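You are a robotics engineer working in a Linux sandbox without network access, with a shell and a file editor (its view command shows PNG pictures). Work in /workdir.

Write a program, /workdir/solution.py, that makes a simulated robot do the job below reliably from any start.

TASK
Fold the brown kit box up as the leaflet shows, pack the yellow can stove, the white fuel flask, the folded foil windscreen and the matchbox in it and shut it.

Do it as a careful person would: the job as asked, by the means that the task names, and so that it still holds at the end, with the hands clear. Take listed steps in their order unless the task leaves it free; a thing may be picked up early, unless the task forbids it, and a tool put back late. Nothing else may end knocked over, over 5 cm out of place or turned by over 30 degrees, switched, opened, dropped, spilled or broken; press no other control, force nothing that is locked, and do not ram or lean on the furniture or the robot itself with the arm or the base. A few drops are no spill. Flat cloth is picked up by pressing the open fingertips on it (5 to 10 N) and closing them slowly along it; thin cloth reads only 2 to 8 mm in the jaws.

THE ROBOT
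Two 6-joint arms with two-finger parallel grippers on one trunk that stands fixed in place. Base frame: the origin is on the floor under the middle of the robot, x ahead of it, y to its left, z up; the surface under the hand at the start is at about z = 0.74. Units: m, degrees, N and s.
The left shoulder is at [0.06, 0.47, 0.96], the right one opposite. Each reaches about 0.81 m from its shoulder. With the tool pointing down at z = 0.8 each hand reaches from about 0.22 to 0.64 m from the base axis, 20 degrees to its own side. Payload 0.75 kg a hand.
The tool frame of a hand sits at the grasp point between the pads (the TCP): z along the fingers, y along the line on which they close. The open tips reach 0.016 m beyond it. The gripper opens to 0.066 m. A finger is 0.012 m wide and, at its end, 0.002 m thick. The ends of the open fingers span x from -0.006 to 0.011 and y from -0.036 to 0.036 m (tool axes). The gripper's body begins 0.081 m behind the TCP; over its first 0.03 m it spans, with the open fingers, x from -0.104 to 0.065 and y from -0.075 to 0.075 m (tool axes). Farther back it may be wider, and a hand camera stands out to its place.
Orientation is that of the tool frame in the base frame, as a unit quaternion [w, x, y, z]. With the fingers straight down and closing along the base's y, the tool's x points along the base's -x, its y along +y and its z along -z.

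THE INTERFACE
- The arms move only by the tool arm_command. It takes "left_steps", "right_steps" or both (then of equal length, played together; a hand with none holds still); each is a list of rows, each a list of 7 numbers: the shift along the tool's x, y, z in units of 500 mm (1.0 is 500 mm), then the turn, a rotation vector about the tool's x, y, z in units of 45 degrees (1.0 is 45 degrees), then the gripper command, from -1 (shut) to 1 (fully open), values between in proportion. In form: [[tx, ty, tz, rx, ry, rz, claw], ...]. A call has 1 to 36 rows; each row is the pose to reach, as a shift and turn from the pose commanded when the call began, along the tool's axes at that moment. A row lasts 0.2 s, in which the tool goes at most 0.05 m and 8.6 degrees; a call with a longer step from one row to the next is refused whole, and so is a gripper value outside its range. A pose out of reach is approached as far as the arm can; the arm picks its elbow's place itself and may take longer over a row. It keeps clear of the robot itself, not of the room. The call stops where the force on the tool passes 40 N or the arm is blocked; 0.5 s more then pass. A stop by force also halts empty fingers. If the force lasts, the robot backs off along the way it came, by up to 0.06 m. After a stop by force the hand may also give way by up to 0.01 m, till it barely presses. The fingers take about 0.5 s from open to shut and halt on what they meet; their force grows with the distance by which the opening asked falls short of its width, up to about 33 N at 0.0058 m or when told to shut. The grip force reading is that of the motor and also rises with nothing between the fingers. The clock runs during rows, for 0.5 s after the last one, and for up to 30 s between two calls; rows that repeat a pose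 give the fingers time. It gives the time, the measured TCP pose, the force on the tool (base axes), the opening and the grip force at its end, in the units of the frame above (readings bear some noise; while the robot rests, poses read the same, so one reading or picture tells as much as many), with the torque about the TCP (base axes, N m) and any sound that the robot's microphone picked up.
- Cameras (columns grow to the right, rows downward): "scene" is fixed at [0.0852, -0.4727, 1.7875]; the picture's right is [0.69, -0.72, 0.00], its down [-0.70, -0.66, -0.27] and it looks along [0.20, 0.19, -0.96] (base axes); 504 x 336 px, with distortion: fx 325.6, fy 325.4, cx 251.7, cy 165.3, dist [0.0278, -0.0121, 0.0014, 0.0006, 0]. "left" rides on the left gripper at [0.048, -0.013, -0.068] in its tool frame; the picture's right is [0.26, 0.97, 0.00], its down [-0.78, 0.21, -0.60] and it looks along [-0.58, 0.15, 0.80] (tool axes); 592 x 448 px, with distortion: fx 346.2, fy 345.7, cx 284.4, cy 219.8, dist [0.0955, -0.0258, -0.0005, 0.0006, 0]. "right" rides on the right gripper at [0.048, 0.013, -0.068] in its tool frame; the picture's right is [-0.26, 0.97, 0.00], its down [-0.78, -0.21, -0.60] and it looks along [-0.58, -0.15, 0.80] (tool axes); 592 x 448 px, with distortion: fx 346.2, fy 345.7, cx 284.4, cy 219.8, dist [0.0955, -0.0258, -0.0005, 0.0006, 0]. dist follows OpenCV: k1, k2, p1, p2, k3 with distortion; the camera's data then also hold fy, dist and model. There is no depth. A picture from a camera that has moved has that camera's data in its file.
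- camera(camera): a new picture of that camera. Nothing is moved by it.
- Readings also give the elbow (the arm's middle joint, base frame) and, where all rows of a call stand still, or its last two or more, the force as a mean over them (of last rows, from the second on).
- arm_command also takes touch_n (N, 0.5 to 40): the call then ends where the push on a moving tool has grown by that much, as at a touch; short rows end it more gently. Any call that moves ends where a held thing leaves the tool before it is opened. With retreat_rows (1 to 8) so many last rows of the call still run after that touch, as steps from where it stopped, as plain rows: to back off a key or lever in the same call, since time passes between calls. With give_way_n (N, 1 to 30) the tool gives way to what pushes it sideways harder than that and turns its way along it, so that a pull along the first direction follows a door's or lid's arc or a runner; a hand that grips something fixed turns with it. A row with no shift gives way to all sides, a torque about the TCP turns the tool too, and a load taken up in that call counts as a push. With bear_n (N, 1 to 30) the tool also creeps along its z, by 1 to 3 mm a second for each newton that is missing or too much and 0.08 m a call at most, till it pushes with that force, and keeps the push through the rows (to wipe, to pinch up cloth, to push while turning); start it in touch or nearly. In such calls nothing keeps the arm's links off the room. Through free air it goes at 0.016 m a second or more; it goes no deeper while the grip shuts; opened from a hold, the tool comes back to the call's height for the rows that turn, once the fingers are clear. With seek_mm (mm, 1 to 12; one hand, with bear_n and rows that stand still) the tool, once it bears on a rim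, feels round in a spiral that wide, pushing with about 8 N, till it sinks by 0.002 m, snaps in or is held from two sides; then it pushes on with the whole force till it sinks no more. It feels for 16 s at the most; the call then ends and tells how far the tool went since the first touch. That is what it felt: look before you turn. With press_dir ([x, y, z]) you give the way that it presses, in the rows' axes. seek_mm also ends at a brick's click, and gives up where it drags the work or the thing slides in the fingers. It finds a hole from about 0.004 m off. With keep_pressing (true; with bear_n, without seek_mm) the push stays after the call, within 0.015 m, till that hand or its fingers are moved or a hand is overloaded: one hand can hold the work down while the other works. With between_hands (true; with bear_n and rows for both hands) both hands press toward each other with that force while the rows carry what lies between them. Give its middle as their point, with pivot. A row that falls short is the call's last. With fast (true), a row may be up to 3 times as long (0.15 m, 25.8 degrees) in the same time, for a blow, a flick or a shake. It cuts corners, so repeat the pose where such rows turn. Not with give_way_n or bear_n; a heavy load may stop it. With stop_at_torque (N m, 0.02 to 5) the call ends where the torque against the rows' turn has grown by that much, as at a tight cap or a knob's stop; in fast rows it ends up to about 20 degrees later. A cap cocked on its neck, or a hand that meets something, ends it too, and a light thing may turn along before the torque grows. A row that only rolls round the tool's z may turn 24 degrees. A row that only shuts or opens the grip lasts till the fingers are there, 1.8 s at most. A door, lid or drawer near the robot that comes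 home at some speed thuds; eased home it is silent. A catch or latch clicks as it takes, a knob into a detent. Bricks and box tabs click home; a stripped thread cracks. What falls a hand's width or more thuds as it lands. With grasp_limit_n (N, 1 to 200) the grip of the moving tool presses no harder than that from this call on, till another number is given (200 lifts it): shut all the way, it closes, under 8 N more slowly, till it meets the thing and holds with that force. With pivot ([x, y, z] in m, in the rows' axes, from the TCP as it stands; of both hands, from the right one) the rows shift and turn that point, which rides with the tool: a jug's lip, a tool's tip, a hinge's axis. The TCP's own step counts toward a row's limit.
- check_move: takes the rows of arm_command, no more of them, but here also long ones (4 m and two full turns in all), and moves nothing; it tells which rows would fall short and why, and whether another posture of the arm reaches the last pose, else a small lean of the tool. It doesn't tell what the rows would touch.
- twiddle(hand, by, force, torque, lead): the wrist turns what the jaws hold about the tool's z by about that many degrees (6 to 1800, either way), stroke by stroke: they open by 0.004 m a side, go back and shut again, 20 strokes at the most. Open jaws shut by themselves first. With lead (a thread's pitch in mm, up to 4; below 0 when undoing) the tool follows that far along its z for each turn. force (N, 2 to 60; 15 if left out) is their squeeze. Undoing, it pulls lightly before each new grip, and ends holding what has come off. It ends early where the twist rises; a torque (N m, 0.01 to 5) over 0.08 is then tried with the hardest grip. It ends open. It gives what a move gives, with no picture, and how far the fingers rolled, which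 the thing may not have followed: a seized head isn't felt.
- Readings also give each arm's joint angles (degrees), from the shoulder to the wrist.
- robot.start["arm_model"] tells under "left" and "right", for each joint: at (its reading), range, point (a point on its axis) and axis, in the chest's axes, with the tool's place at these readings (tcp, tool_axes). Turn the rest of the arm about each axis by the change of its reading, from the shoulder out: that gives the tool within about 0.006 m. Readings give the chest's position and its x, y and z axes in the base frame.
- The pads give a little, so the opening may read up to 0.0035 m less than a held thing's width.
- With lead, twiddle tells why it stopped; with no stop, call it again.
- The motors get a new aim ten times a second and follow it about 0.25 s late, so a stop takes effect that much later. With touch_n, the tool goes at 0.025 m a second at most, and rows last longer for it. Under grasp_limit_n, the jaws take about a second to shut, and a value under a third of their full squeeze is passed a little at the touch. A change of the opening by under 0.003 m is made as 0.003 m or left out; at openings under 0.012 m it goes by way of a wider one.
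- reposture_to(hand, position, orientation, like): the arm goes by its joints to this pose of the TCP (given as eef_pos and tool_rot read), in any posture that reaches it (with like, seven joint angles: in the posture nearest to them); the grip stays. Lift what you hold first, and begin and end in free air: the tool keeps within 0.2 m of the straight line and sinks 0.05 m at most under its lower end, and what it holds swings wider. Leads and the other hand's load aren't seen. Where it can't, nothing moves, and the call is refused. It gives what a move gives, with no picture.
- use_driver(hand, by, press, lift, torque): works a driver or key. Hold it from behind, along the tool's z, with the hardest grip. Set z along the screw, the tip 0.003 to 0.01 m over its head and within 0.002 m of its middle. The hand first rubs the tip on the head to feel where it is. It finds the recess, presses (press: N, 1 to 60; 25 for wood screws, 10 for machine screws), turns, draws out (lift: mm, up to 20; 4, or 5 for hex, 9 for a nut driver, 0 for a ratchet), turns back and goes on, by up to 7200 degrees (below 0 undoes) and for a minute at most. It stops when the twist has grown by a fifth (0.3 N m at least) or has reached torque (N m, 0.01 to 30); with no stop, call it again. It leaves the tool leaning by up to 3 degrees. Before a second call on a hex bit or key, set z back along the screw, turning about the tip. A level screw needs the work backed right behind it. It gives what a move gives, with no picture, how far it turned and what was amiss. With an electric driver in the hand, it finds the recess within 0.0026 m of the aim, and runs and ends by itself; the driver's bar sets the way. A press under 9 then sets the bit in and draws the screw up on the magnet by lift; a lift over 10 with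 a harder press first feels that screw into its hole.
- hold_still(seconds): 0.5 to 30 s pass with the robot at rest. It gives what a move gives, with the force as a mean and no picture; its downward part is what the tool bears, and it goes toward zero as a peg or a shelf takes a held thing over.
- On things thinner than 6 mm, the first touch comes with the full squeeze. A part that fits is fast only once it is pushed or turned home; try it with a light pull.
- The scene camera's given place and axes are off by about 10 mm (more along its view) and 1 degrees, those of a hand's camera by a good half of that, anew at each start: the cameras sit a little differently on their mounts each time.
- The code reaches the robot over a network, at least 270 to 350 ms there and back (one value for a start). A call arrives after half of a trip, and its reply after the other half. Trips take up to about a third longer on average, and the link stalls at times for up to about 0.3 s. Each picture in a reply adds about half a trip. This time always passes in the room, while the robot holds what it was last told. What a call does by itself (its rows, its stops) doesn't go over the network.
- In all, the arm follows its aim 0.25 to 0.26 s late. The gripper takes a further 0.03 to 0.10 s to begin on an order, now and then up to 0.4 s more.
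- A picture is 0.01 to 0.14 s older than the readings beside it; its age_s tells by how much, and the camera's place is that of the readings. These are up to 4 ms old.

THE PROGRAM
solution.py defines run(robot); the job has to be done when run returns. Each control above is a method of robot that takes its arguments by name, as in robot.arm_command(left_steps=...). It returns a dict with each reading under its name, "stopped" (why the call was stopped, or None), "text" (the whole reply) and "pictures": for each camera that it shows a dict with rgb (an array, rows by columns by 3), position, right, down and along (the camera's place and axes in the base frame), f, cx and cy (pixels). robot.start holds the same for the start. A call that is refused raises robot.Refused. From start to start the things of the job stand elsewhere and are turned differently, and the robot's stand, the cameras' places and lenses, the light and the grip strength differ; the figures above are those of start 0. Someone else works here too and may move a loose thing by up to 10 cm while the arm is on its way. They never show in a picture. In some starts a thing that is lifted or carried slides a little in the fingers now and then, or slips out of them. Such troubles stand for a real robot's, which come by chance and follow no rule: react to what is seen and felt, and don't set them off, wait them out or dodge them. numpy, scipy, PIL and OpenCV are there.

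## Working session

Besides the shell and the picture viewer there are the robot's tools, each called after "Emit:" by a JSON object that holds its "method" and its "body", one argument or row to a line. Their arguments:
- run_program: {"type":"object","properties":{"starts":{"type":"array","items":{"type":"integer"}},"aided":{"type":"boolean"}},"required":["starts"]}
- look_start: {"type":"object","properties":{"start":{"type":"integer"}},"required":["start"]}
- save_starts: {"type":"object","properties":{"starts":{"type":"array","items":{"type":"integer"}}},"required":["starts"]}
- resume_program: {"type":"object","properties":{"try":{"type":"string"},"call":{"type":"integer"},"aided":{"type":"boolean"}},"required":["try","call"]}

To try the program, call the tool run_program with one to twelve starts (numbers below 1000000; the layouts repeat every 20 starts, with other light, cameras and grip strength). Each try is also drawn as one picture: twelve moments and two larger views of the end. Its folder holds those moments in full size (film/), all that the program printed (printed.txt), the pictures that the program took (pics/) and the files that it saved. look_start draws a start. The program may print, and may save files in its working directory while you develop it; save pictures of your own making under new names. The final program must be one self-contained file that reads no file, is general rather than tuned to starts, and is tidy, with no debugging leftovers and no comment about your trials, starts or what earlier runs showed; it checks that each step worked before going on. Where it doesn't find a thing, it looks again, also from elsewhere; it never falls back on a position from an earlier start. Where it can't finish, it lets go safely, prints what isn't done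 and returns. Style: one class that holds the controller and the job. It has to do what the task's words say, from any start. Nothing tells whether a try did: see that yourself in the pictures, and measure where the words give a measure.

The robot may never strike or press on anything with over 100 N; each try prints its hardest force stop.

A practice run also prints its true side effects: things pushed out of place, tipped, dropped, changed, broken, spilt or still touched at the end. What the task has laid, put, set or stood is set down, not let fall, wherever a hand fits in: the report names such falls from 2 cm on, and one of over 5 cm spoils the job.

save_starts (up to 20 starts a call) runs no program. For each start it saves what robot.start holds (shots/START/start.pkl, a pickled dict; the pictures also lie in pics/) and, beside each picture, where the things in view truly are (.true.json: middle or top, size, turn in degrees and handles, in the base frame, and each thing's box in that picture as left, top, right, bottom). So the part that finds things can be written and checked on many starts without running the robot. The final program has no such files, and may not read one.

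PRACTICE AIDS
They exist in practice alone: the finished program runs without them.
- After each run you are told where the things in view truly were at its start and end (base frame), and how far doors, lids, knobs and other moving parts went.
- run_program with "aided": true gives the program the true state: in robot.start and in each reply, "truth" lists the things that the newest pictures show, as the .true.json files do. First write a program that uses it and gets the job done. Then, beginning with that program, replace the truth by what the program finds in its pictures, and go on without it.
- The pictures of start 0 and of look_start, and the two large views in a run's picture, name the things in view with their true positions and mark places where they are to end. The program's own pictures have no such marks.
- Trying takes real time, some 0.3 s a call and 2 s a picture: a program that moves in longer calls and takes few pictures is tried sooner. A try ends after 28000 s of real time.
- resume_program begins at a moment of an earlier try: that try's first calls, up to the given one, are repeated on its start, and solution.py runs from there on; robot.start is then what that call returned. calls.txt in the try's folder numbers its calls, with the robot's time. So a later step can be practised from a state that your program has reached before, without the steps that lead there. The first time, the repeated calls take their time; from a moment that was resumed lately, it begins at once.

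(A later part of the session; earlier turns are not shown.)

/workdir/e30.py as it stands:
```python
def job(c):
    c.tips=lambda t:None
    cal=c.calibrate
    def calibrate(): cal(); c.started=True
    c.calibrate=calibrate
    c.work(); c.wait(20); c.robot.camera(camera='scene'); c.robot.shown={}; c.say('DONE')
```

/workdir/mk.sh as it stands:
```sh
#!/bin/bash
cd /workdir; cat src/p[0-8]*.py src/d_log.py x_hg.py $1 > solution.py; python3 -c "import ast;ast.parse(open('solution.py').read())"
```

```bash
cd /workdir && cat src/p4_fold.py src/p5_front.py
```

```text
    # ------------------------------------------------------------------ folding
    def at(self, x, y, z):
        """A point of the box, z above the table."""
        return self.origin + self.axes @ [x, y, z]

    def best_turn(self, poses):
        """Of the two ways to turn the hand about its fingers, the one that suits the joints through poses."""
        options = []
        for flip in (np.eye(3), rot(Z, 180)):
            q, margin = None, np.inf
            for p, r in poses:
                q = inverse('right', p, r @ flip, q)
                margin = min(margin, joint_margin(q))
            roll = inverse('right', poses[0][0], poses[0][1] @ flip)[5] - self.target['right'][5]
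            options.append((min(margin, 25) - abs(roll) / 50, flip))
        return max(options, key=lambda option: option[0])[1]

    def go_over(self, p, axes, opening, height=.12):
        """Bring the right hand over a place, clear of the box on its way."""
        self.rise('right', TABLE + height)
        self.swing('right', [*p[:2], max(p[2], TABLE + height)], axes, opening)

    def bear(self, force):
        """With the tips down, push till about that force is felt."""
        for _ in range(3):
            miss = force - self.reply['right_contact_force'][2]
            if abs(miss) < 3:
                break
            push = np.clip(.7 * miss - self.push['right'][2], 6, force + 5)
            self.move('right', (None, None, None, -Z * push), rest=1)

    def press(self, p, axes, force):
        """Set the tips down and bear on them; returns how much higher than aimed they came to rest."""
        self.move('right', (p + Z * .004, axes))
        self.move('right', (p, axes, None, -Z * 4), step=.003, rest=1)
        rise = self.pose('right')[0][2] - p[2]
        self.move('right', (p + Z * rise, axes, None, -Z * force * .6), rest=1)
        self.bear(force)
        return self.pose('right')[0][2] - p[2]

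    def place_box(self, place, tolerances, *view):
        """Look at the box and move it till its floor and its lid are within their tolerances of the place."""
        for attempt in range(8):
            self.locate(*view)
            spots = np.array([[np.clip(.31 - self.at(0, y, 0)[0], 0, .07), y, CARD + TIP] for y in (0, -.25)])
            shifts = np.array([[*place[:2], TABLE] + rot(Z, place[2]) @ spot - self.at(*spot) for spot in spots])
            misses = np.linalg.norm(shifts, axis=1)
            if (misses < np.multiply(tolerances, 1 + attempt // 4)).all():
                return
            if self.angle('far side') > 80 and 'far side' in self.folded:
                self.shift_box(place)
            else:
                i = int(misses[1] > misses[0] + .005 and self.at(*spots[1])[0] > .295)
                self.drag_box(spots[i], shifts[i], (spots[i] - spots[1 - i])[1])
        raise Trouble('the box does not slide to where it can be worked on')

    def drag_box(self, spot, shift, lever):
        """Drag the blank by pressing on a spot that lies so far ahead of the one about which it should turn.
        The tips slide a little on the card, so they go farther than the shift; near the shoulder they trail
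        the wrist, so that they do not dig in."""
        p = self.at(*spot)
        turn = np.degrees(np.arcsin(np.clip(-shift @ self.axes[:, 0] / lever, -.6, .6)))
        radius = (p - SHOULDER['right']) * [1, 1, 0]
        axes = rot(np.cross(Z, unit(radius)), np.interp(np.linalg.norm(radius), [.27, .42], [22, 0])) @ DOWN
        axes = axes @ self.best_turn([(p, axes)])
        self.go_over(p, axes, 0)
        goal = p + shift / .82 + Z * self.press(p, axes, 15)
        stopped = self.move('right', (goal, rot(Z, turn) @ axes), step=.012, turn=3, rest=1)
        miss = (goal - self.pose('right')[0]) * [1, 1, 0]
        if not stopped and np.linalg.norm(miss) > .006:
            self.move('right', (self.aim('right')[0] + miss,), step=.006, rest=1)
        self.say('slid')
        end, yaw = self.pose('right')[0], self.state[PLACE][2] + turn * .4
        self.state[PLACE] = *(p + .78 * (end - p) - rot(Z, yaw) @ spot)[:2], yaw
        self.doubt(PLACE, np.array([.2, .2, 70]) * np.linalg.norm(shift))
        self.move('right', (end, None, None, np.zeros(3)), (end + Z * .1,))

    def shift_box(self, place):
        """Slide the box by its far wall."""
        spot, r = np.array([.098, -.02, .034 + TIP]), tool_frame(-Z, X)
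        p, goal, axes = self.at(*spot), [*place[:2], TABLE] + rot(Z, place[2]) @ spot, rot(Z, place[2])
        r = r @ self.best_turn([(p, self.axes @ r), (goal, axes @ r)])
        self.go_over(p, self.axes @ r, .03)
        self.move('right', (p + Z * .03,), (p, self.axes @ r))
        self.move('right', (None, None, 0), grasp_limit_n=20, rest=2)
        self.move('right', (None, None, None, -Z * 3), (goal, axes @ r), step=.012, turn=3, rest=1)
        self.move('right', (None, None, .03, np.zeros(3)), (None,), (None,), (goal + Z * .07,))
        self.say('shifted')
        self.forget(PLACE, place, [.004, .004, 3])

    def tip_pose(self, point, tilt, off):
        """The tool across the crease in work, leaning inward by tilt, with the spot that lies
        so far outward of the middle between its tips at the point."""
        lean = rot(np.cross(self.outward, Z), tilt)
        return point + lean @ (Z * TIP - self.outward * off), lean @ tool_frame(-Z, self.outward) @ self.turn

    def tip_now(self, off):
        p, axes = self.pose('right')
        return p + axes[:, 2] * TIP + axes[:, 1] * np.sign(axes[:, 1] @ self.outward) * off

    def catch_flat(self, edge, wide):
        """Bring the outer tip against the edge of a flat panel and the inner one down on the card;
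        returns the tilt at which both bear."""
        about, tilt = np.cross(self.outward, Z), -6
        spot = edge + self.outward * .006
        self.move('right', (*self.tip_pose(spot + Z * .01, tilt, wide / 2), wide))
        self.move('right', (*self.tip_pose(spot, tilt, wide / 2), None, -Z * 3), step=.003, rest=1)
        spot = edge - self.outward * .005 + Z * (self.tip_now(wide / 2) - edge)[2]
        for lift in (.0005, .0015, .0025):
            self.move('right', (*self.tip_pose(spot + Z * lift, tilt, wide / 2), None, np.zeros(3)), step=.004, rest=1)
            if (self.tip_now(wide / 2) - spot) @ self.outward < .003:
                break
        self.tips('pushed')
        spot[:2] = self.tip_now(wide / 2)[:2]
        self.move('right', (*self.tip_pose(spot, tilt, wide / 2), None, -Z * 14), rest=1)
        self.tips('pressed')
        first = self.reply['right_wrist_torque'] @ about
        while tilt < 1 and first - self.reply['right_wrist_torque'] @ about < .45:
            tilt += .5
            self.move('right', self.tip_pose(spot, tilt, wide / 2), rest=1)
        self.bear(PIN)
        self.tips(f'level {tilt}')
        self.pin = spot - rot(about, tilt) @ self.outward * wide
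        return tilt

    def catch_raised(self, edge, wide, clear=.007):
        """Bring the outer finger against the edge of a raised panel and the inner tip down on the card."""
        spot = edge + Z * (CARD + .003)
        self.move('right', (*self.tip_pose(spot + self.outward * clear, 0, wide / 2), wide))
        self.move('right', self.tip_pose(spot - self.outward * .002, 0, wide / 2), step=.004)
        self.pin = edge + Z * CARD - self.outward * (wide + .002)
        self.pin[2] += self.press(*self.tip_pose(self.pin, 0, -wide / 2), PIN)
        self.tips('pressed')
        return 0

    def unpin(self, height):
        self.move('right', (*self.tip_pose(self.pin + Z * .005, 0, -OPEN / 2), OPEN, np.zeros(3)),
                  *[self.tip_pose(self.pin + Z * up + self.outward * .004, 0, -OPEN / 2) for up in (.01, height)])

    def stroke(self, hinge, length, angle, goal, flat):
        """Pin the card inside the crease, catch the panel's edge and swing it up toward the goal angle;
        returns False if the edge slips off the finger before the card takes a set."""
        def span(degrees, tilt):
            """The opening at which the outer finger meets the panel."""
            a, t = np.radians([degrees, tilt])
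            if degrees - tilt < 90:
                return inside * np.cos(t) + length * np.cos(a - t) + CARD / 2 * np.sin(a - t)
            return (inside * np.sin(a) + CARD * (.5 - .5 * np.cos(a))) / np.sin(a - t)

        inside = 0
        reach = max(span(min(angle, 90), 0), .004)
        inside = .006 if flat else max(min(OPEN - .002 - reach, .82 * length), .003)
        wide, edge = reach + inside, hinge + self.outward * reach
        self.turn = np.eye(3)
        self.turn = self.best_turn([self.tip_pose(edge, t, 0) for t in range(0, MAX_TILT + 1, 6)])
        self.go_over(*self.tip_pose(edge + self.outward * .007, 0, wide / 2), wide)
        tilt = self.catch_flat(edge, wide) if flat else self.catch_raised(edge, wide)
        for _ in range(3):
            self.move('right', (*self.tip_pose(self.pin, tilt, .0005 - wide / 2), wide - .006), grasp_limit_n=GRIP, rest=3)
            if self.reply['right_finger_force'] > 3 or inside < .007 or angle > 40:
                break
            inside, wide = inside - .005, wide - .005
        if angle < 40:
            inside = max(inside + np.clip(self.reply['right_width'] + .001 - wide, -.005, 0), .003)
        wide = reach + inside
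        self.tips('closed')
        way = [(0, t, wide) for t in np.arange(tilt + .5, .5, .5)] if flat else []
        steepest = min(MAX_TILT, np.degrees(np.arcsin(min(.55 * length / inside, 1))))
        goal = min(goal, 90 + steepest + np.degrees(np.arcsin(min((inside * np.cos(np.radians(steepest)) - CARD) / length, 1))))
        up_the_finger = length * np.sin(np.radians(angle))
        for degrees in np.linspace(angle, goal, int((goal - angle) / 5) + 2)[1:]:
            x, z = inside + length * np.cos(np.radians(degrees)), length * np.sin(np.radians(degrees))
            rolling = np.degrees(np.arctan2(z, x) - np.arcsin(min(up_the_finger / np.hypot(x, z), 1)))
            if rolling > steepest and degrees - steepest < 45:
                break
            tilt = min(max(tilt, rolling if degrees - tilt < 52 else 0, degrees - 65), steepest)
            way.append((degrees, tilt, span(degrees, tilt)))
        push = -self.push['right'][2]
        for part in np.array_split(way, (len(way) + 3) // 4):
            rows = []
            for angle, tilt, wide in part:
                firm = np.interp(angle - tilt, [40, 60], [1, 0])
                pin = self.pin + self.outward * DRAG * tilt * firm + Z * .0025 * np.sin(np.radians(max(tilt, 0)))
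                rows.append((*self.tip_pose(pin, tilt, .0005 - wide / 2), wide - .004 - .004 * firm, -Z * push * (.7 + .3 * firm)))
            self.move('right', *rows, turn=2 if flat else 4, rest=1, grasp_limit_n=GRIP if angle < 110 else 20)
            self.say(f' to {angle:.0f} tilt {tilt:.0f} w {wide*1e3:.0f}')
            if (flat or angle < 38) and self.reply['right_finger_force'] < 1.5:
                self.move('right', (self.pose('right')[0] + Z * .06, None, None, np.zeros(3)))
                return angle >= 38
            push = np.clip(push + .6 * (PIN * (.7 + .3 * firm) - self.reply['right_contact_force'][2]), 8, 27)
        self.wait(8 if angle > 90 else 4)
        wide = self.reply['right_width']
        self.move('right', (None, None, None, -Z * 8),
                  *[(*self.tip_pose(self.pin, tilt * (1 - s), -w / 2), w, -Z * 6)
                             for s, w in zip(np.linspace(0, 1, 12), np.linspace(wide, OPEN, 12))][1:], turn=4)
        self.unpin(.1)
        self.say(' released')
        return True

    def fold_up(self, name, place, crease, outward, length, rest, goal, lead=0):
        """Fold the panel of that length up from the crease, stroke by stroke, till it rests at about that angle."""
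        view = (crease[0], crease[1] * .75) if outward[0] else (0, crease[1] + min(outward[1], 0) * .05), .3, -90 * outward[0]
        slipped = False
        if name in self.folded:
            return
        for _ in range(16):
            tolerance = .012 if outward[0] < 0 and self.angle(name) < 7 else .03
            self.place_box(place, (.05, tolerance) if PANELS[name][0] == 'lid' else (tolerance, .045), *view)
            angle = 0 if slipped and self.angle(name) < 24 else max(self.angle(name), 0)
            if angle > rest:
                return self.folded.add(name)
            rest -= 1.5 * (angle > rest - 15)
            self.outward = self.axes @ outward
            slipped = not self.stroke(self.at(*crease, 0), length, angle + lead, goal, angle < 7 and not lead) and not lead
            self.expect({name: 3 if slipped else min(angle * 1.6 + 14, rest + 2)}, 20)
            self.unsettle(*[NAMES[i] for i in family(name)[1:]], sigma=8 if angle > 50 else 2)
            self.state[PLACE] -= self.outward * .007 * (not slipped)
        raise Trouble(f'the {name} does not stay up')

    def fold_ear(self, side, end):
        """Take an ear by its faces and turn it in, well past square; bearing on it keeps the box from turning along."""
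        wall = 'far' if side > 0 else 'near'
        name = wall + (' front ear' if end > 0 else ' back ear')

        def pose(degrees, height=.027):
            r = self.axes @ lean @ rot(Z, side * end * degrees)
            return hinge + r @ [0, end * .035, height + TIP], r @ tool_frame(-Z, X) @ turn

        for _ in range(4):
            self.place_box(WALL_PLACE, (.035, .05), (side * .03 + .02, end * .08))
            start = self.angle(name)
            if start > 72:
                return
            lean = rot(Y, side * (90 - self.angle(wall + ' side')))
            hinge, turn = self.at(side * .0965, end * .0935, CARD / 2), np.eye(3)
            turn = self.best_turn([pose(a) for a in np.linspace(start, 145, 9)])
            self.go_over(*pose(start, .08), .04)
            self.move('right', pose(start, .08), pose(start))
            self.move('right', (None, None, 0), grasp_limit_n=20, rest=2)
            self.move('right', (None, None, None, -Z * 6), *[pose(a) for a in np.linspace(start, 145, 19)], turn=8, rest=1)
            self.say(' ear folded')
            self.wait(8)
            self.move('right', *[pose(a) for a in np.linspace(145, 90, 8)], (None, None, None, np.zeros(3)), turn=8)
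            self.move('right', (None, None, .03), rest=1)
            self.move('right', pose(90, .08))
            self.say(' ear released')
            self.expect({name: 82}, 30)
        raise Trouble('an ear does not stay folded in')

    # ------------------------------------------------------------------ the rolled front wall
    def stand_front(self):
        """Pin the floor and push the front wall upright; returns whether the pin held all the way."""
        self.outward = self.axes[:, 1]
        start = self.angle('front wall')
        wall, top = np.radians([start, min(start + self.angle('wall top'), 90)])
        reach = .053 * np.cos(wall) + .0065 * np.cos(top) + CARD / 2 * np.sin(top)
        inside = min(OPEN - .001 - reach, .038)
        edge = self.at(FORK, .0965 + reach, 0)
        self.turn = np.eye(3)
        self.turn = self.best_turn([self.tip_pose(edge, t, 0) for t in range(-20, 36, 5)])
        self.go_over(*self.tip_pose(edge + self.outward * .006, 0, (reach + inside) / 2), reach + inside)
        self.settle('right', .003, 2)
        self.catch_raised(edge, reach + inside, .006)

        def row(tilt, squeeze=.004):
            a, t = np.radians([np.interp(tilt, [0, 30], [start, 91]), tilt])
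            wide = min(inside * np.cos(t) + .0595 * np.cos(a - t) + CARD / 2 * (1 - np.sin(t)), OPEN)
            return *self.tip_pose(self.pin + Z * .0025 * np.sin(t), tilt, .0005 - wide / 2), wide - squeeze, -Z * 18

        if 'right' not in self.adrift:
            self.move('right', *map(row, range(0, 31, 2)), turn=3, rest=2, grasp_limit_n=8)
            self.say('stood')
            if 'right' not in self.adrift:
                self.move('right', row(30, 0), rest=2)
                self.say('eased')
                return True
            self.move('right', *[row(tilt, 0) for tilt in range(30, -1, -3)], turn=4)
        self.unpin(.1)
        return False

    def thumb_pose(self, up, y=.0945, back=0):
        """The left hand's shut fingers laid slantwise across the top of the front wall, or drawn back from there."""
        point = self.at(-.062, y, .0595 + up)
        home = unit((SHOULDER['left'] - point) * [1, 1, 0])
        r = tool_frame(-rot(np.cross(Z, home), 49 - 150 * back) @ Z, np.cross(home, Z))
        r = r @ rot(Z, 180) if r[2, 0] > 0 else r
        return point + home * back - r @ [.012, 0, TIP - .021], r

    def fork(self, tilt, depth, wide):
        """The right hand's outer finger against the upright front wall, its tip that far below the top."""
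        t = np.radians(max(tilt, 0))
        return *self.tip_pose(self.at(FORK, .097 + depth * np.sin(t), .061 - depth * np.cos(t)), tilt, wide / 2), wide

    def roll_front(self):
        """The left hand bears on the upright front wall while the right one folds the inner wall down;
        returns whether both walls are between its fingers."""
        self.swing('left', *self.thumb_pose(.07, back=.1), 0)
        if not self.stand_front():
            return False
        self.move('left', self.thumb_pose(.03))
        self.settle('left')
        self.move('left', self.thumb_pose(0), step=.006, rest=1)
        self.pic('scene', 'left'); self.say('thumb on', 'left')
        self.move('left', (None, None, None, -Z * 16), rest=1)
        self.pic('scene', 'left'); self.say('thumb 10', 'left')
        wide = self.reply['right_width']
        depth = (self.at(FORK, .097, .061) - self.tip_now(wide / 2)) @ -self.pose('right')[1][:, 2]
        self.move('right', (*self.fork(28, depth - .002, wide), np.zeros(3)),
                  *[self.fork(t, depth - .002, w) for t, w in zip(np.linspace(26, 14, 7), np.linspace(wide, OPEN, 7))], rest=1)
        self.pic('scene', 'right'); self.say(f'unpinned {depth*1e3:.0f}')
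        self.move('right', *[self.fork(t, np.interp(t, [-20, 14], [.014, depth - .002]), OPEN) for t in np.linspace(10, -20, 8)],
                  *[self.fork(-20, .014, w) for w in np.linspace(OPEN, .046, 6)], rest=1)
        self.pic('scene', 'right'); self.say('over')

        def swept(dip):
            a, tilt = np.radians(dip), np.interp(dip, [0, 45], [-20, 0])
            across = .039 * np.cos(a) + np.interp(dip, [30, 90], [.002, .006])
            return self.fork(tilt, .039 * np.sin(a) - across * np.tan(np.radians(tilt)), across / np.cos(np.radians(tilt)))

        if self.above_aim('left') < -.009:
            return False
        for part, limit in zip(np.array_split(np.arange(0, 91, 5), 3), (.008, .017, .019)):
            stopped = self.move('right', *map(swept, part), step=.008, rest=1, grasp_limit_n=20)
            self.pic('scene', 'right'); self.say(f'swept {part[-1]}')
            if stopped or self.above_aim('right') > limit:
                return False
        self.move('right', (None, None, 0), rest=3)
        self.say('squeezed'); self.say('', 'left')
        return .005 < self.reply['right_width'] < .026 and self.above_aim('left') > -.0075

    def latch_front(self):
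        """With the inner wall squeezed to the front wall, press it down till both tabs click."""
        self.move('left', (*self.thumb_pose(-.004, .0895), None, -Z * 25), rest=2)
        self.say('thumb 25', 'left')
        for down, grip in ((8, 12), (12, 12), (16, 12), (20, 20), (20, 5), (20, 30), (24, 12), (24, 5), (24, 20)):
            push = np.clip(34 - self.reply['left_contact_force'][2], 0, 7) - self.push['left'][2]
            stopped = (self.move('left', (None, None, None, -Z * min(push, 52)), rest=1)
                       or self.move('right', (None, None, 0, -Z * down), rest=1, grasp_limit_n=grip) or self.wait(3))
            self.say(f'thumb {push:.0f}', 'left'); self.say()
            if stopped or self.clicks >= 2 or self.above_aim('left') < -.01:
                break

    def leave_front(self):
        self.move('right', (None, None, None, np.zeros(3)))
        self.move('left', (None, None, None, np.zeros(3)), (self.aim('left')[0] + Z * .033,), self.thumb_pose(.07, back=.1))
        self.move('right', (None, None, np.clip(self.reply['right_width'] + .02, .03, OPEN)), rest=2)
        self.rise('right', TABLE + .13)
        self.park('left')
        self.pic('scene', 'right'); self.say('latched?')

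    def press_front(self):
        """Press the wall top level, over each tab if only one was heard."""
        self.locked = {'far side': 89, 'near side': 89, 'far front ear': 89.5, 'near front ear': 89.5,
                       'front wall': 89.5, 'wall top': 83, 'inner wall': 96}
        self.locate((0, .03))
        for x in (0,) if self.clicks > 1 else (.053, -.053):
            p, r = self.at(x, .0915, .056 + TIP), self.axes @ tool_frame(-Z, X)
            r = r @ self.best_turn([(p, r)])
            p -= r[:, 0] * .0025
            self.go_over(p, r, 0)
            self.press(p, r, 30)
            self.say('pressed')
            self.wait(12)
            self.say('held')
            self.move('right', (None, None, None, np.zeros(3)), (p + Z * .1,))
            self.pic('right'); self.say('off')

    def fold_front(self):
        self.fold_up('inner wall', WALL_PLACE, (0, .156), Y, .05, 90, 178)
        self.fold_up('front wall', WALL_PLACE, (0, .0965), Y, .0595, 42, 102, lead=2)
        for attempt in itertools.count():
            if self.clicks:
                return self.press_front()
            if attempt == 6:
                raise Trouble('the tabs of the front wall are not in their slots')
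            self.place_box(MEETING_PLACE, (.009, .018), (0, .09))
            self.park('right')
            if attempt % 3 == 0:
                self.calibrate_left(((-25, .22), (10, .2)))
            if self.roll_front():
                self.latch_front()
                self.expect({'wall top': 30, 'inner wall': 85}, 6)
            self.leave_front()
            self.expect({'front wall': 52}, 5)
            self.unsettle('wall top', 'inner wall', sigma=6)
            self.forget(PLACE, self.state[PLACE] - self.outward * .012 * (not self.clicks), [.004, .012, 2])
```

```bash
cd /workdir && cat src/p6_pack.py src/p7_lid.py; cat src/d_log.py
```

```text
    # ------------------------------------------------------------------ packing
    def grip_pose(self, name, foot, yaw, pitch, roll=0):
        """The tool round a good, closing across the direction yaw, its tips just clear of what the good stands on."""
        axes = rot(Z, yaw) @ rot(X, roll) @ rot(Y, pitch) @ DOWN
        low = max(GOODS[name][0][2] - .028, .004) + np.abs(np.sin(np.radians([pitch, roll]))) @ [.005, .025]
        return foot + Z * low - axes @ [.0025, 0, TIP - .004 * abs(pitch) / 45], axes

    def reach_cost(self, hand, p, axes):
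        """How awkward a pose is for the arm, with room to look and to lift; infinite out of reach."""
        places = p, p + Z * .08, p - axes @ [-.022, 0, .095]
        qs = [inverse(hand, place, axes) for place in places]
        margin, nearest = min(map(joint_margin, qs)), np.min(places, 0)[0] + min((BODY @ axes[0]).min(), -.04)
        return np.inf if margin < 2 or min(q[4] for q in qs) < 18 or nearest < STAND else 20 / margin

    def grip_cost(self, hand, name, *grip):
        """As reach_cost; infinite, too, where the gripper's body would touch the board or another good."""
        p, axes = self.grip_pose(name, *grip)
        for point in p + BODY @ axes.T:
            if point[2] < TABLE + BOARD[2] + .012 or any(
                    point[2] < foot[2] + GOODS[other][0][2] + .008 and self.gap(other, point) < .03
                    for other, (foot, _) in self.goods.items() if other != name):
                return np.inf
        return self.reach_cost(hand, p, axes)

    def width(self, name, turn):
        """How wide a good is for fingers that are so far turned from closing across it."""
        return GOODS[name][0][1 - round(turn / 90) % 2]

    def grips(self, hand, name, turns, pitches, rolls):
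        """The ways in which the hand can take the good: (cost, turn, pitch, roll), the best first.
        A good that lies a little askew between the fingers is turned square as they close."""
        (foot, yaw), ways = self.goods[name], []
        for turn in range(0, 360, 15) if name == 'stove' else turns:
            room = self.finger_room(name, foot, yaw + turn, self.width(name, turn))
            if self.width(name, turn) < OPEN - .005 and room > .003:
                for pitch, roll in itertools.product(pitches, rolls):
                    cost = self.grip_cost(hand, name, foot, yaw + turn, pitch, roll) + 2 * (turn % 90 > 0 and name != 'stove')
                    ways.append((cost + abs(pitch) / 10 + abs(roll) / 2 + .01 / room, turn, pitch, roll))
        return sorted(way for way in ways if way[0] < np.inf)

    def finger_room(self, name, foot, yaw, width):
        """How far the opened fingers stay from the other goods."""
        across = rot(Z, yaw)[:, 1] * (min(width + .018, OPEN) / 2 + .004)
        return min(self.gap(other, foot + side * across) for other in self.goods if other != name for side in (-1, 1))

    def gap(self, name, point):
        """How far a point is from a good, seen from above."""
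        foot, yaw = self.goods[name]
        if name == 'stove':
            return np.linalg.norm((point - foot)[:2]) - GOODS[name][0][0] / 2
        return np.linalg.norm(np.maximum(np.abs((point - foot) @ rot(Z, yaw))[:2] - np.array(GOODS[name][0][:2]) / 2, 0))

    def take(self, hand, name, turn, pitch, roll):
        """Pick the good up; returns whether it is in the hand."""
        def pose():
            foot, yaw = self.goods[name]
            return self.grip_pose(name, foot, yaw + turn, pitch, roll)

        def still_there(tolerance):
            aimed = pose()[0]
            self.mislaid = not self.spot(hand, name)
            return not self.mislaid and np.linalg.norm(pose()[0] - aimed) < tolerance

        (_, _, height), force = GOODS[name]
        width, axes = self.width(name, turn), pose()[1]
        wide = min(width + .018, OPEN)
        self.rise(hand)
        self.swing(hand, self.goods[name][0] + Z * height - axes @ [-.022, 0, .095], axes, OPEN)
        if not still_there(.012) or self.reach_cost(hand, *pose()) == np.inf:
            return False
        p, axes = pose()
        self.move(hand, (p + Z * (min(height, .028) + .007), axes, wide), step=.015)
        self.settle(hand)
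        if not still_there(.005):
            return False
        trim = self.trim[hand].copy()
        if self.move(hand, (p,), step=.008, rest=1) or self.above_aim(hand) > .011:
            return False
        self.settle(hand, .003, 2)
        self.say('down', hand)
        if self.above_aim(hand) > .003:                  # the tips rest on what the good stands on
            self.trim[hand] = trim
            self.move(hand, (p + Z * (self.above_aim(hand) + .001),), rest=1)
        self.move(hand, (None, None, 0), grasp_limit_n=force, rest=6)
        self.say('gripped', hand)
        if abs(self.reply[hand + '_width'] - width + .001) > .005:
            self.move(hand, (None, None, wide), rest=2)
            return False
        self.taken_at[hand] = p, axes
        self.move(hand, ([*p[:2], CARRY],), step=.015, carrying=True)
        return self.holds(hand, width)

    def holds(self, hand, width):
        """Whether the good is still between the fingers."""
        self.mislaid = self.reply[hand + '_width'] < width - .008
        return not self.mislaid

    def put(self, hand, name, foot, yaw, turn, pitch):
        """Set the good down with its length at yaw."""
        width, (p, axes) = self.width(name, turn), self.grip_pose(name, foot, yaw + turn, pitch)
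        self.swing(hand, [*p[:2], CARRY], axes)
        self.settle(hand, .002)
        if not self.holds(hand, width):
            return
        self.move(hand, (p + Z * .03,), step=.012)
        self.settle(hand, .002, 1)
        self.move(hand, (p - Z * .001,), step=.006, rest=1)
        self.say('set', hand)
        if self.holds(hand, width):
            self.goods[name] = foot, yaw + (turn + 45) % 90 - 45
        self.move(hand, (None, None, min(width + .012, OPEN)), rest=3)
        self.move(hand, (p + Z * .03,), ([*p[:2], CARRY],), step=.015)

    def free_spots(self, name):
        """Places between the arms, wholly on the board or off it, that leave the good room all round."""
        radius = np.hypot(*GOODS[name][0][:2]) / 2 + .008
        spots = [self.ground(np.array([x, y, 0])) for x in np.arange(.32, .47, .02) for y in np.arange(-.2, .11, .02)]
        spots = [spot for spot in spots if abs(self.off_board(spot)) > radius
                 and np.linalg.norm((spot - SHOULDER['right'])[:2]) < .58
                 and np.abs((spot - self.origin) @ self.axes)[:2].max() > .12 + radius
                 and all(self.gap(other, spot) > radius + .005 for other in self.goods if other != name)]
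        return sorted(spots, key=lambda spot: max(np.linalg.norm(spot - SHOULDER[hand]) for hand in HANDS))[:6]

    def relay_plan(self, name):
        """The cost, hand, grip and place of the best way to bring a good to where the right hand reaches it well."""
        def second_cost(spot, yaw):
            return min(self.grip_cost('right', name, spot, yaw + turn, 0) for turn in (0, 180))

        turns = [square + skew for square in range(0, 360, 90) for skew in (0, -15, 15)]
        places = [(second_cost(spot, yaw), spot, yaw) for spot in self.free_spots(name) for yaw in range(0, 360, 30)
                  if self.finger_room(name, spot, yaw, self.width(name, 0)) > .008]
        plans = [(cost + second + self.grip_cost(hand, name, spot, yaw + turn, pitch),
                  hand, (name, turn, pitch, roll), (name, spot, yaw, turn, pitch))
                 for hand, pitch in itertools.product(HANDS, range(-50, 51, 5))
                 for cost, turn, _, roll in self.grips(hand, name, turns, [pitch], (0, -6, 6))[:2]
                 for second, spot, yaw in places if second < np.inf]
        return min(plans, key=lambda plan: plan[0], default=(np.inf, None, None, None))

    def pack_one(self):
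        """Bring a good to its berth, or else nearer to the right arm."""
        def berth(name, flip):
            return name, self.at(*BERTHS[name], CARD), self.state[PLACE][2] + flip

        ways = [(cost + self.reach_cost('right', *self.grip_pose(*berth(name, flip), pitch)), name, turn, pitch, flip)
                for name in self.loose_goods() for flip in (0, 180)
                for cost, turn, pitch, _ in self.grips('right', name, (0, 180), (-10, 0, 10), [0])]
        if ways and min(ways)[0] < np.inf:
            _, name, turn, pitch, flip = min(ways)
            self.park('left')
            self.locate()
            if self.take('right', name, turn, pitch, 0):
                self.put('right', *berth(name, flip), 0, pitch)
            return
        cost, hand, grip, place = min(map(self.relay_plan, self.loose_goods()), key=lambda plan: plan[0])
        if cost == np.inf:
            raise Trouble('out of reach: ' + ', '.join(self.loose_goods()))
        self.park(OTHER[hand])
        if self.take(hand, *grip):
            self.put(hand, *place)

    def loose_goods(self):
        return [name for name, (foot, _) in self.goods.items() if np.abs((foot - self.origin) @ self.axes)[:2].max() > .08]

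    def pack(self):
        for _ in range(40):
            if self.mislaid or not self.loose_goods():
                self.survey()
                if not self.loose_goods():
                    return
            self.pack_one()
        raise Trouble('the goods are not all packed')

    # ------------------------------------------------------------------ the lid
    def on_lid(self, back, lid, along=.1825, out=0):
        """A point so far along the lid and off its outer face, with the back wall and the lid at these angles."""
        b, f = np.radians([back, back + lid])
        return self.at(0, -.0965 - .053 * np.cos(b) - along * np.cos(f) - out * np.sin(f),
                       CARD / 2 + .053 * np.sin(b) + along * np.sin(f) - out * np.cos(f))

    def hold_pose(self, back=0):
        """The left hand round the near side wall, leaning toward its own shoulder."""
        r = self.axes @ rot(X, -47)
        return self.at(-.0965, .05, .038) + r[:, 2] * (TIP + back), r @ tool_frame(-Z, X)

    def hold_box(self):
        """Take the near side wall from above with the left hand; returns whether it is between the fingers."""
        self.swing('right', PARK['right'] + Z * .11, DOWN, OPEN)
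        p, r = self.hold_pose()
        self.swing('left', self.hold_pose(.07)[0] + Z * .04, r, .05)
        self.move('left', (p + Z * .045,))
        self.settle('left', .002, 2)
        self.move('left', (p,), step=.008, rest=1)
        self.move('left', (None, None, 0), grasp_limit_n=200, rest=3)
        self.move('left', (None, None, None, -Z * 10), rest=1)
        self.say('holding', 'left')
        return self.reply['left_width'] > .001

    def let_box_go(self):
        self.move('left', (None, None, .03, np.zeros(3)), (None,), (self.aim('left')[0] + Z * .02,),
                  (self.hold_pose(.05)[0] + Z * .04,), (self.hold_pose(.12)[0] + Z * .04,), step=.02)

    def raise_back(self):
        """Lift the lid by its flap till the back wall stands, and let it sink to where it stays."""
        self.locate((0, -.15), .34)
        flap = self.angle('flap')

        def pose(total, height=.024):
            back = np.interp(total, [0, 40, 112], [0, 26, 80])
            r = self.axes @ rot(X, -min(total + flap - 90, 48))
            return self.on_lid(back, total - back) + r[:, 2] * (height + TIP), r @ tool_frame(-Z, Y) @ turn

        turn = np.eye(3)
        turn = self.best_turn([pose(a) for a in range(0, 113, 16)])
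        self.go_over(*pose(0, .07), .04)
        self.move('right', pose(0, .07), pose(0))
        self.move('right', (None, None, 0), grasp_limit_n=12, rest=3)
        for part in np.array_split(np.arange(4, 113, 4), 3):
            self.move('right', *[pose(a) for a in part], step=.012, rest=1)
            self.pic('scene'); self.say(f'raised {part[-1]}')
        self.wait(10)
        self.move('right', *[pose(a) for a in np.arange(112, 55, -4)], step=.012)
        self.move('right', (None, None, .03), rest=2)
        self.move('right', pose(56, .08), (pose(56, .08)[0] + Z * .04,))
        self.pic('scene'); self.say('released')
        self.expect({'back wall': 36, 'lid': 10, 'flap': 71}, 8)

    def shut_lid(self):
        """Push the lid over from behind, tuck the flap with the other finger and press it home."""
        self.locate((0, -.08), .38)
        self.outward = -self.axes[:, 1]
        back, lid = self.angle('back wall'), self.angle('lid')

        def pose(back, lid, tilt=-42, wide=0, along=.152, out=.003):
            return *self.tip_pose(self.on_lid(back, lid, along, out), tilt, wide / 2), wide

        self.turn = np.eye(3)
        self.turn = self.best_turn([pose(*a)[:2] for a in ((back, lid), (90, 54), (90, 54, 5), (90, 81, 46))])
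        p, r, _ = pose(back, lid, along=.2, out=.05)
        self.swing('right', [*p[:2], TABLE + .3], r, 0)
        self.move('right', (p, r), pose(back, lid, along=.11, out=.03))
        self.say('behind')
        pushing = [pose(back + (90 - back) * s, lid + (40 - lid) * s, along=.11 + .025 * s) for s in np.linspace(0, 1, 10)]
        pushing += [pose(90, 47, along=.144), pose(90, 54)]
        forking = [pose(90, 54, -42, w) for w in np.linspace(0, .064, 9)] + [pose(90, 54, t, .064) for t in range(-40, 7, 5)]
        self.move('right', *pushing, step=.012)
        self.pic('scene'); self.say('54')
        self.move('right', *forking, rest=1)
        self.pic('scene', 'right'); self.say('forked')
        self.move('right', *[pose(90, 54, np.interp(w, [.033, .046], [19, 5]), w) for w in np.linspace(.064, .033, 11)],
                  rest=1, grasp_limit_n=10)
        self.say('tucked')
        self.let_box_go()
        self.say('left off')
        way = [pose(90, a, a - 35, np.interp(a, [54, 72], [.03, .021]), np.interp(a, [54, 72], [.152, .158]))
               for a in (*range(57, 82, 3), 81)]
        self.play({'right': self.line('right', way, .012, 6),
                   'left': self.line('left', [(self.aim('left')[0] + [0, .2, .06],)], .04, 6)})
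        self.pic('scene', 'right'); self.say('in')
        self.park('left')
        if self.above_aim('right') > .011:
            self.move('right', *way[::-1], *forking[::-1], *pushing[::-1], (p, r), ([*p[:2], TABLE + .3],), step=.012)
            return False
        self.move('right', *[pose(90, 81, t, w) for t, w in zip(np.linspace(46, 0, 10), np.linspace(.034, .04, 10))], rest=1)
        self.pic('scene'); self.say('level')
        self.move('right', *[pose(90, 81, -3, w) for w in np.linspace(.04, .016, 5)], pose(90, 90, -3, .016), step=.006, rest=1)
        self.settle('right', .003, 2)
        self.pic('scene'); self.say('down')
        self.wait(15)
        self.move('right', (None, None, None, np.zeros(3)), (self.aim('right')[0] + Z * .1,), step=.005)
        self.pic('scene', 'right'); self.say('off')
        return True

    def stays_shut(self):
        """Look at the lid and press it down where it is ajar; returns False if it has sprung open."""
        for bearing in (0, 70, -50, 30):
            self.expect({'back wall': 88, 'flap': 88, 'far wing': 91, 'near wing': 91,
                         'far back ear': 89, 'near back ear': 89}, 1.5)
            self.expect({'lid': 90}, 12)
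            self.doubt(PLACE, [.008, .015, 2.5])
            picture = self.look('right', self.origin, .36, bearing)
            if self.find_good([picture], 'stove', self.origin, .075)[0] > .4:
                return False
            if self.follow(picture):
                if self.angle('back wall') + self.angle('lid') > 177:
                    return True
                p = self.at(0, .055, .058 + TIP)
                self.go_over(p, DOWN, 0, .2)
                self.move('right', (p,), step=.01)
                self.wait(20)
                self.move('right', (p + Z * .1,), step=.008)
        raise Trouble('the lid is not seen to lie level')

    def close(self):
        for _ in range(5):
            self.place_box(MEETING_PLACE, (.012, .02), (0, 0), .36)
            if not self.hold_box():
                self.let_box_go()
                self.park('left')
                continue
            if self.angle('back wall') < 15:
                self.raise_back()
            if self.shut_lid() and self.stays_shut():
                return
            self.expect({'back wall': 42, 'lid': 36}, 15)
            self.expect({'flap': 73}, 6)
        raise Trouble('the lid is not shut')

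    # ------------------------------------------------------------------ the job
    def fold_sides(self):
        self.fold_up('far side', WALL_PLACE, (.0965, .065), X, .0525, 84, 160)
        self.fold_up('near side', SIDE_PLACE, (-.0965, .02), -X, .0525, 84, 160)

    def fold_ears(self):
        for side, end in ((1, 1), (1, -1), (-1, -1), (-1, 1)):
            self.fold_ear(side, end)

    def fold_lid_edges(self):
        self.fold_up('flap', LID_PLACE, (0, -.332), -Y, .0455, 88, 170)
        self.fold_up('far wing', LID_PLACE, (.092, -.255), X, .0425, 92, 170)
        self.fold_up('near wing', WING_PLACE, (-.092, -.255), -X, .0425, 92, 170)

    def withdraw(self):
        """Put back what is carried, let go of the rest and take both hands away."""
        for hand in HANDS:
            self.target[hand] = self.read_joints(hand)
            carrying = hand in self.taken_at and self.opening[hand] == 0 and self.reply[hand + '_width'] > .03
            with contextlib.suppress(Trouble, self.robot.Refused):
                if carrying:
                    p, axes = self.taken_at[hand]
                    self.swing(hand, [*p[:2], CARRY], axes)
                    self.move(hand, (p,), step=.008, rest=1)
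                self.move(hand, (None, None, min(self.reply[hand + '_width'] + .02, OPEN), np.zeros(3)), rest=3)
                self.move(hand, (self.aim(hand)[0] + Z * .06,))
            with contextlib.suppress(Trouble, self.robot.Refused):
                self.park(hand)

    def work(self):
        """Do the steps in their order; one that goes wrong is begun afresh, but not for ever."""
        steps = [('find the blank', self.calibrate), ('fold the sides up', self.fold_sides),
                 ('fold the ears in', self.fold_ears), ('roll the front wall over', self.fold_front),
                 ('fold the flap and the wings', self.fold_lid_edges), ('pack the goods', self.pack),
                 ('shut the lid', self.close)]
        setbacks = 0
        while steps and setbacks < 3:
            try:
                self.say('STEP ' + steps[0][1].__name__)
                steps[0][1]()
                del steps[0]
            except (Trouble, self.robot.Refused) as trouble:
                print(f'Could not {steps[0][0]}: {trouble}')
                self.say(f'TROUBLE {trouble}')
                setbacks += 1
                self.withdraw()
        if steps:
            print('Not done:', ', '.join(name for name, _ in steps))
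        else:
            self.park('right')
            print('The box is folded, packed and shut.')
import pickle
SHORT={'front wall':'F','wall top':'T','inner wall':'I','right side':'SR','left side':'SL','right front ear':'eRF','left front ear':'eLF','right back ear':'eRB','left back ear':'eLB','back wall':'B','lid':'L','left lid wing':'wL','right lid wing':'wR','lid flap':'fl'}
SH='floor SL SR eLF eLB eRF eRB F T I B L wL wR fl'.split()
class Spy:
    def __init__(s,robot):
        s.r=robot; s.start=robot.start; s.Refused=robot.Refused; s.log=[dict(robot.start,call='start',n=0)]; s.th={}; s.shown={}; s.out=open('out.txt','w'); s.note(robot.start); s.owner=None
    def note(s,o):
        s.last=o
        for t in o.get('truth') or []: s.th[t['name']]=t
    def __getattr__(s,name):
        f=getattr(s.r,name)
        def g(**k):
            o=f(**k); s.note(o); s.log.append(dict({a:b for a,b in o.items() if a!='text'},call=name,n=len(s.log),args={a:b for a,b in k.items() if not a.endswith('steps')},snap=s.owner.dump() if s.owner else None)); return o
        return g
    def angles(s):
        return ' '.join(f"{SHORT[t['name'][14:]]}={t['now']:.0f}" for t in sorted(s.last.get('truth') or [],key=lambda t:list(SHORT).index(t['name'][14:]) if t['name'][14:] in SHORT else 0) if 'now' in t and t['name'][14:] in SHORT and abs(t['now'])>1.4 and (abs(t['now']-s.shown.get(t['name'],0))>1.2 and not s.shown.update({t['name']:t['now']})))
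    def wall(s):
        T={t['name'][14:]:t for t in s.last.get('truth') or [] if t['name'].startswith('brown')}
        if 'front wall' in T or 'wall top' not in T or '' not in T: return ''
        b=T['']; t=T['wall top']; d=rot(Z,180-b['yaw'])@(np.array(t['centre'])-b['centre'])
        return 'F~%.0f z%.0f'%(np.degrees(np.arctan2(d[2]-(b['centre'][2]-.7415),d[1]-.0965)),(b['centre'][2]-.7415)*2e3)
class Dev(KitBoxPacker):
    def dump(s): return dict(state=s.state.copy(),spread=s.spread.astype(np.float32),lag=dict(s.lag),target=dict(s.target),command=dict(s.command),goods=dict(s.goods),board=s.board,card_tone=dict(s.card_tone),trim=dict(s.trim),push=dict(s.push),opening=dict(s.opening),mount=s.mount,adrift=set(s.adrift),gauge=s.gauge,folded=set(s.folded))
    def tbox(s):
        t=s.robot.th['brown kit box']; return np.array([*t['centre'][:2],.74]),rot(Z,t['yaw']-180)
    def say(s,tag='',h='right'):
        o=s.reply; t=s.robot.th.get('brown kit box',dict(centre=[0]*3,yaw=0,tilt=0)); e=(s.pose(h)[0]-s.aim(h)[0])*1e3
        ex=[f'{k}:{v}' for k,v in o.items() if k not in s.robot.start and 'allow a turn' not in k and 'mean' not in k and 'so far' not in k]
        f=lambda v,n=0:'['+' '.join(f'{a:.{n}f}' for a in v)+']'
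        print(f"#{len(s.robot.log)-1} {tag} e{f(e)} F{f(o[h+'_contact_force'])} w{o[h+'_width']*1e3:.1f}/{o[h+'_finger_force']:.0f} b{f(np.array(t['centre'][:2])*1e3)}{(t['yaw'])%360-180:.0f}"+(f" TILT{t['tilt']:.0f}" if t.get('tilt',0)>1.5 else ''),s.robot.angles(),s.robot.wall(),s.depth(),*[x[-110:][:75] for x in ex],file=s.robot.out,flush=True)
    def depth(s):
        T={t['name'][14:]:t for t in s.robot.last.get('truth') or [] if t['name'].startswith('brown')}
        if not getattr(s,'rolling',0) or 'inner wall' not in T: return ''
        t=T['inner wall']; a=np.array(t['pivot']); e=a+.05*unit(np.array(t['centre'])-a); p,r=s.pose('right'); n=np.sign(r[:,1]@s.outward)
        f=lambda x:'%.0f,%.0f'%((x-p)@r[:,1]*n*1e3,(TIP-(x-p)@r[:,2])*1e3)
        return f'E{f(e)} A{f(a)} t{np.degrees(np.arcsin(r[:,2]@s.outward)):.0f}'
    def tips(s,tag):
        p,r=s.pose('right'); w=s.reply['right_width']; n=s.outward; o,B=s.tbox(); i,u=s.tip_now(-w/2)-o,s.tip_now(w/2)-o
        print(f"  {tag} t{np.degrees(np.arcsin(r[:,2]@n)):.1f} q{s.reply['right_wrist_torque']@np.cross(n,Z):.1f} F{s.reply['right_contact_force'][2]:.0f} i{i@n*1e3:.1f},{i[2]*1e3:.1f} o{u@n*1e3:.1f},{u[2]*1e3:.1f} g{s.reply['right_finger_force']:.0f}",'STOP' if s.reply['stopped'] else '',end=';',file=s.robot.out)
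    oracle=False; gauge=np.zeros(3)
    def true_angles(s):
        T={t['name'][14:]:t for t in s.robot.last.get('truth') or [] if t['name'].startswith('brown')}
        return {n:T[k]['now'] for n in NAMES for k in [n.replace('far ','left ').replace('near ','right ').replace('wing','lid wing').replace('flap','lid flap')] if k in T and 'now' in T[k]}
    def track(s,*a):
        r=KitBoxPacker.track(s,*a); s.sc.append(f'{r:.2f}'[1:]); return r
    def follow(s,pic,*a):
        v=s.vague(); s.robot.log[-1].setdefault('prior',(s.state.copy(),s.spread.copy())); t=s.robot.th.get('brown kit box'); A=s.true_angles(); s.lastpic=pic; p0=s.state.copy(); s.sc=[]
        ok=KitBoxPacker.follow(s,pic,*a); s.robot.log[-1]['post']=s.state.copy()
        tp=np.r_[t['centre'][:2],t['yaw']%360-180]+s.gauge if t else p0[PLACE]; pe=(p0[PLACE]-tp)*[1e3,1e3,1]; e=(s.state[PLACE]-tp)*[1e3,1e3,1]
        if t and ok and not s.started: s.gauge=s.gauge+s.state[PLACE]-tp
        d=' '.join(f"{SH[i]}:{x:.0f}/{A.get(n,np.nan):.0f}" for i,(n,x) in enumerate(zip(NAMES,s.state[FOLDS])) if n in v or abs(x-A.get(n,p0[FOLDS][i]))>9.5).replace('/nan','')
        print(f"V#{len(s.robot.log)-1} {pic['hand'][0]} {' '.join(s.sc)}{'' if ok else '!'} p{pe[0]:.0f},{pe[1]:.0f},{pe[2]:.0f} e{e[0]:.1f},{e[1]:.1f},{e[2]:.1f} {d}",*(['VAGUE']+s.vague() if s.vague() else []),file=s.robot.out,flush=True)
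        return ok
    started=False
    def locate(s,*a,**k):
        try: KitBoxPacker.locate(s,*a,**k)
        except Trouble:
            if not (s.oracle and s.robot.th): raise
            print('WRONG lost',file=s.robot.out)
        t=s.robot.th.get('brown kit box')
        if s.oracle and t and any(x['name']=='brown kit box' for x in s.robot.last['truth']):
            tp=np.r_[t['centre'][:2],t['yaw']%360-180]+s.gauge
            if np.abs((s.state[PLACE]-tp)/[.006,.006,2]).max()>1: print('WRONG place',file=s.robot.out); s.forget(PLACE,tp,[.004,.004,1.5]); s.follow(s.lastpic)
        bad={n:x for n,x in s.true_angles().items() if abs(x-s.angle(n))>12 and n not in('wall top','inner wall') and 'front ear' not in n or abs(x-s.angle(n))>25}
        if s.oracle and bad: print('WRONG',*bad,file=s.robot.out); s.expect(bad,2); s.follow(s.lastpic)
    NAMES={'stove':'yellow can stove','flask':'white fuel flask','windscreen':'folded foil windscreen','matchbox':'matchbox'}
    def sayg(s,name,score,foot,yaw):
        t=s.robot.th.get(s.NAMES[name],dict(centre=np.zeros(3),yaw=0)); e=(foot-t['centre'])*1e3
        print(f"G#{len(s.robot.log)-1} {name} {score:.2f} at {foot[0]:.3f},{foot[1]:.3f} e{e[0]:.0f},{e[1]:.0f},{(yaw-t['yaw']+90)%180-90:.0f}",file=s.robot.out,flush=True)
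    quiet=True
    def pic(s,*cams):
        for c in () if s.quiet else cams: s.robot.camera(camera=c)
def run(robot):
    spy=Spy(robot); c=Dev(spy); spy.owner=c
    try: job(c)
    except Trouble as e: print('TROUBLE',e); print('TROUBLE',e,file=spy.out,flush=True)
    except Exception:
        import traceback; traceback.print_exc(file=spy.out); print(traceback.format_exc()[-400:]); spy.out.flush()
    finally:
        P=[(o['n'],k,p.pop('rgb')) for o in spy.log for k,p in (o.get('pictures') or {}).items()]
        for i in range(0,len(P),40): pickle.dump(P[i:i+40],open(f'rgb{i//40}.pkl','wb'))
        pickle.dump(spy.log,open('log.pkl','wb'))
```

```bash
cd /workdir; nproc; ./mk.sh e30.py && timeout 550 python3 fake.py | tail -5
```

```text
2
TROUBLE test 776 4025
STEP pack 785 4063
STEP close 937 4889
The box is folded, packed and shut.
980 5307
```

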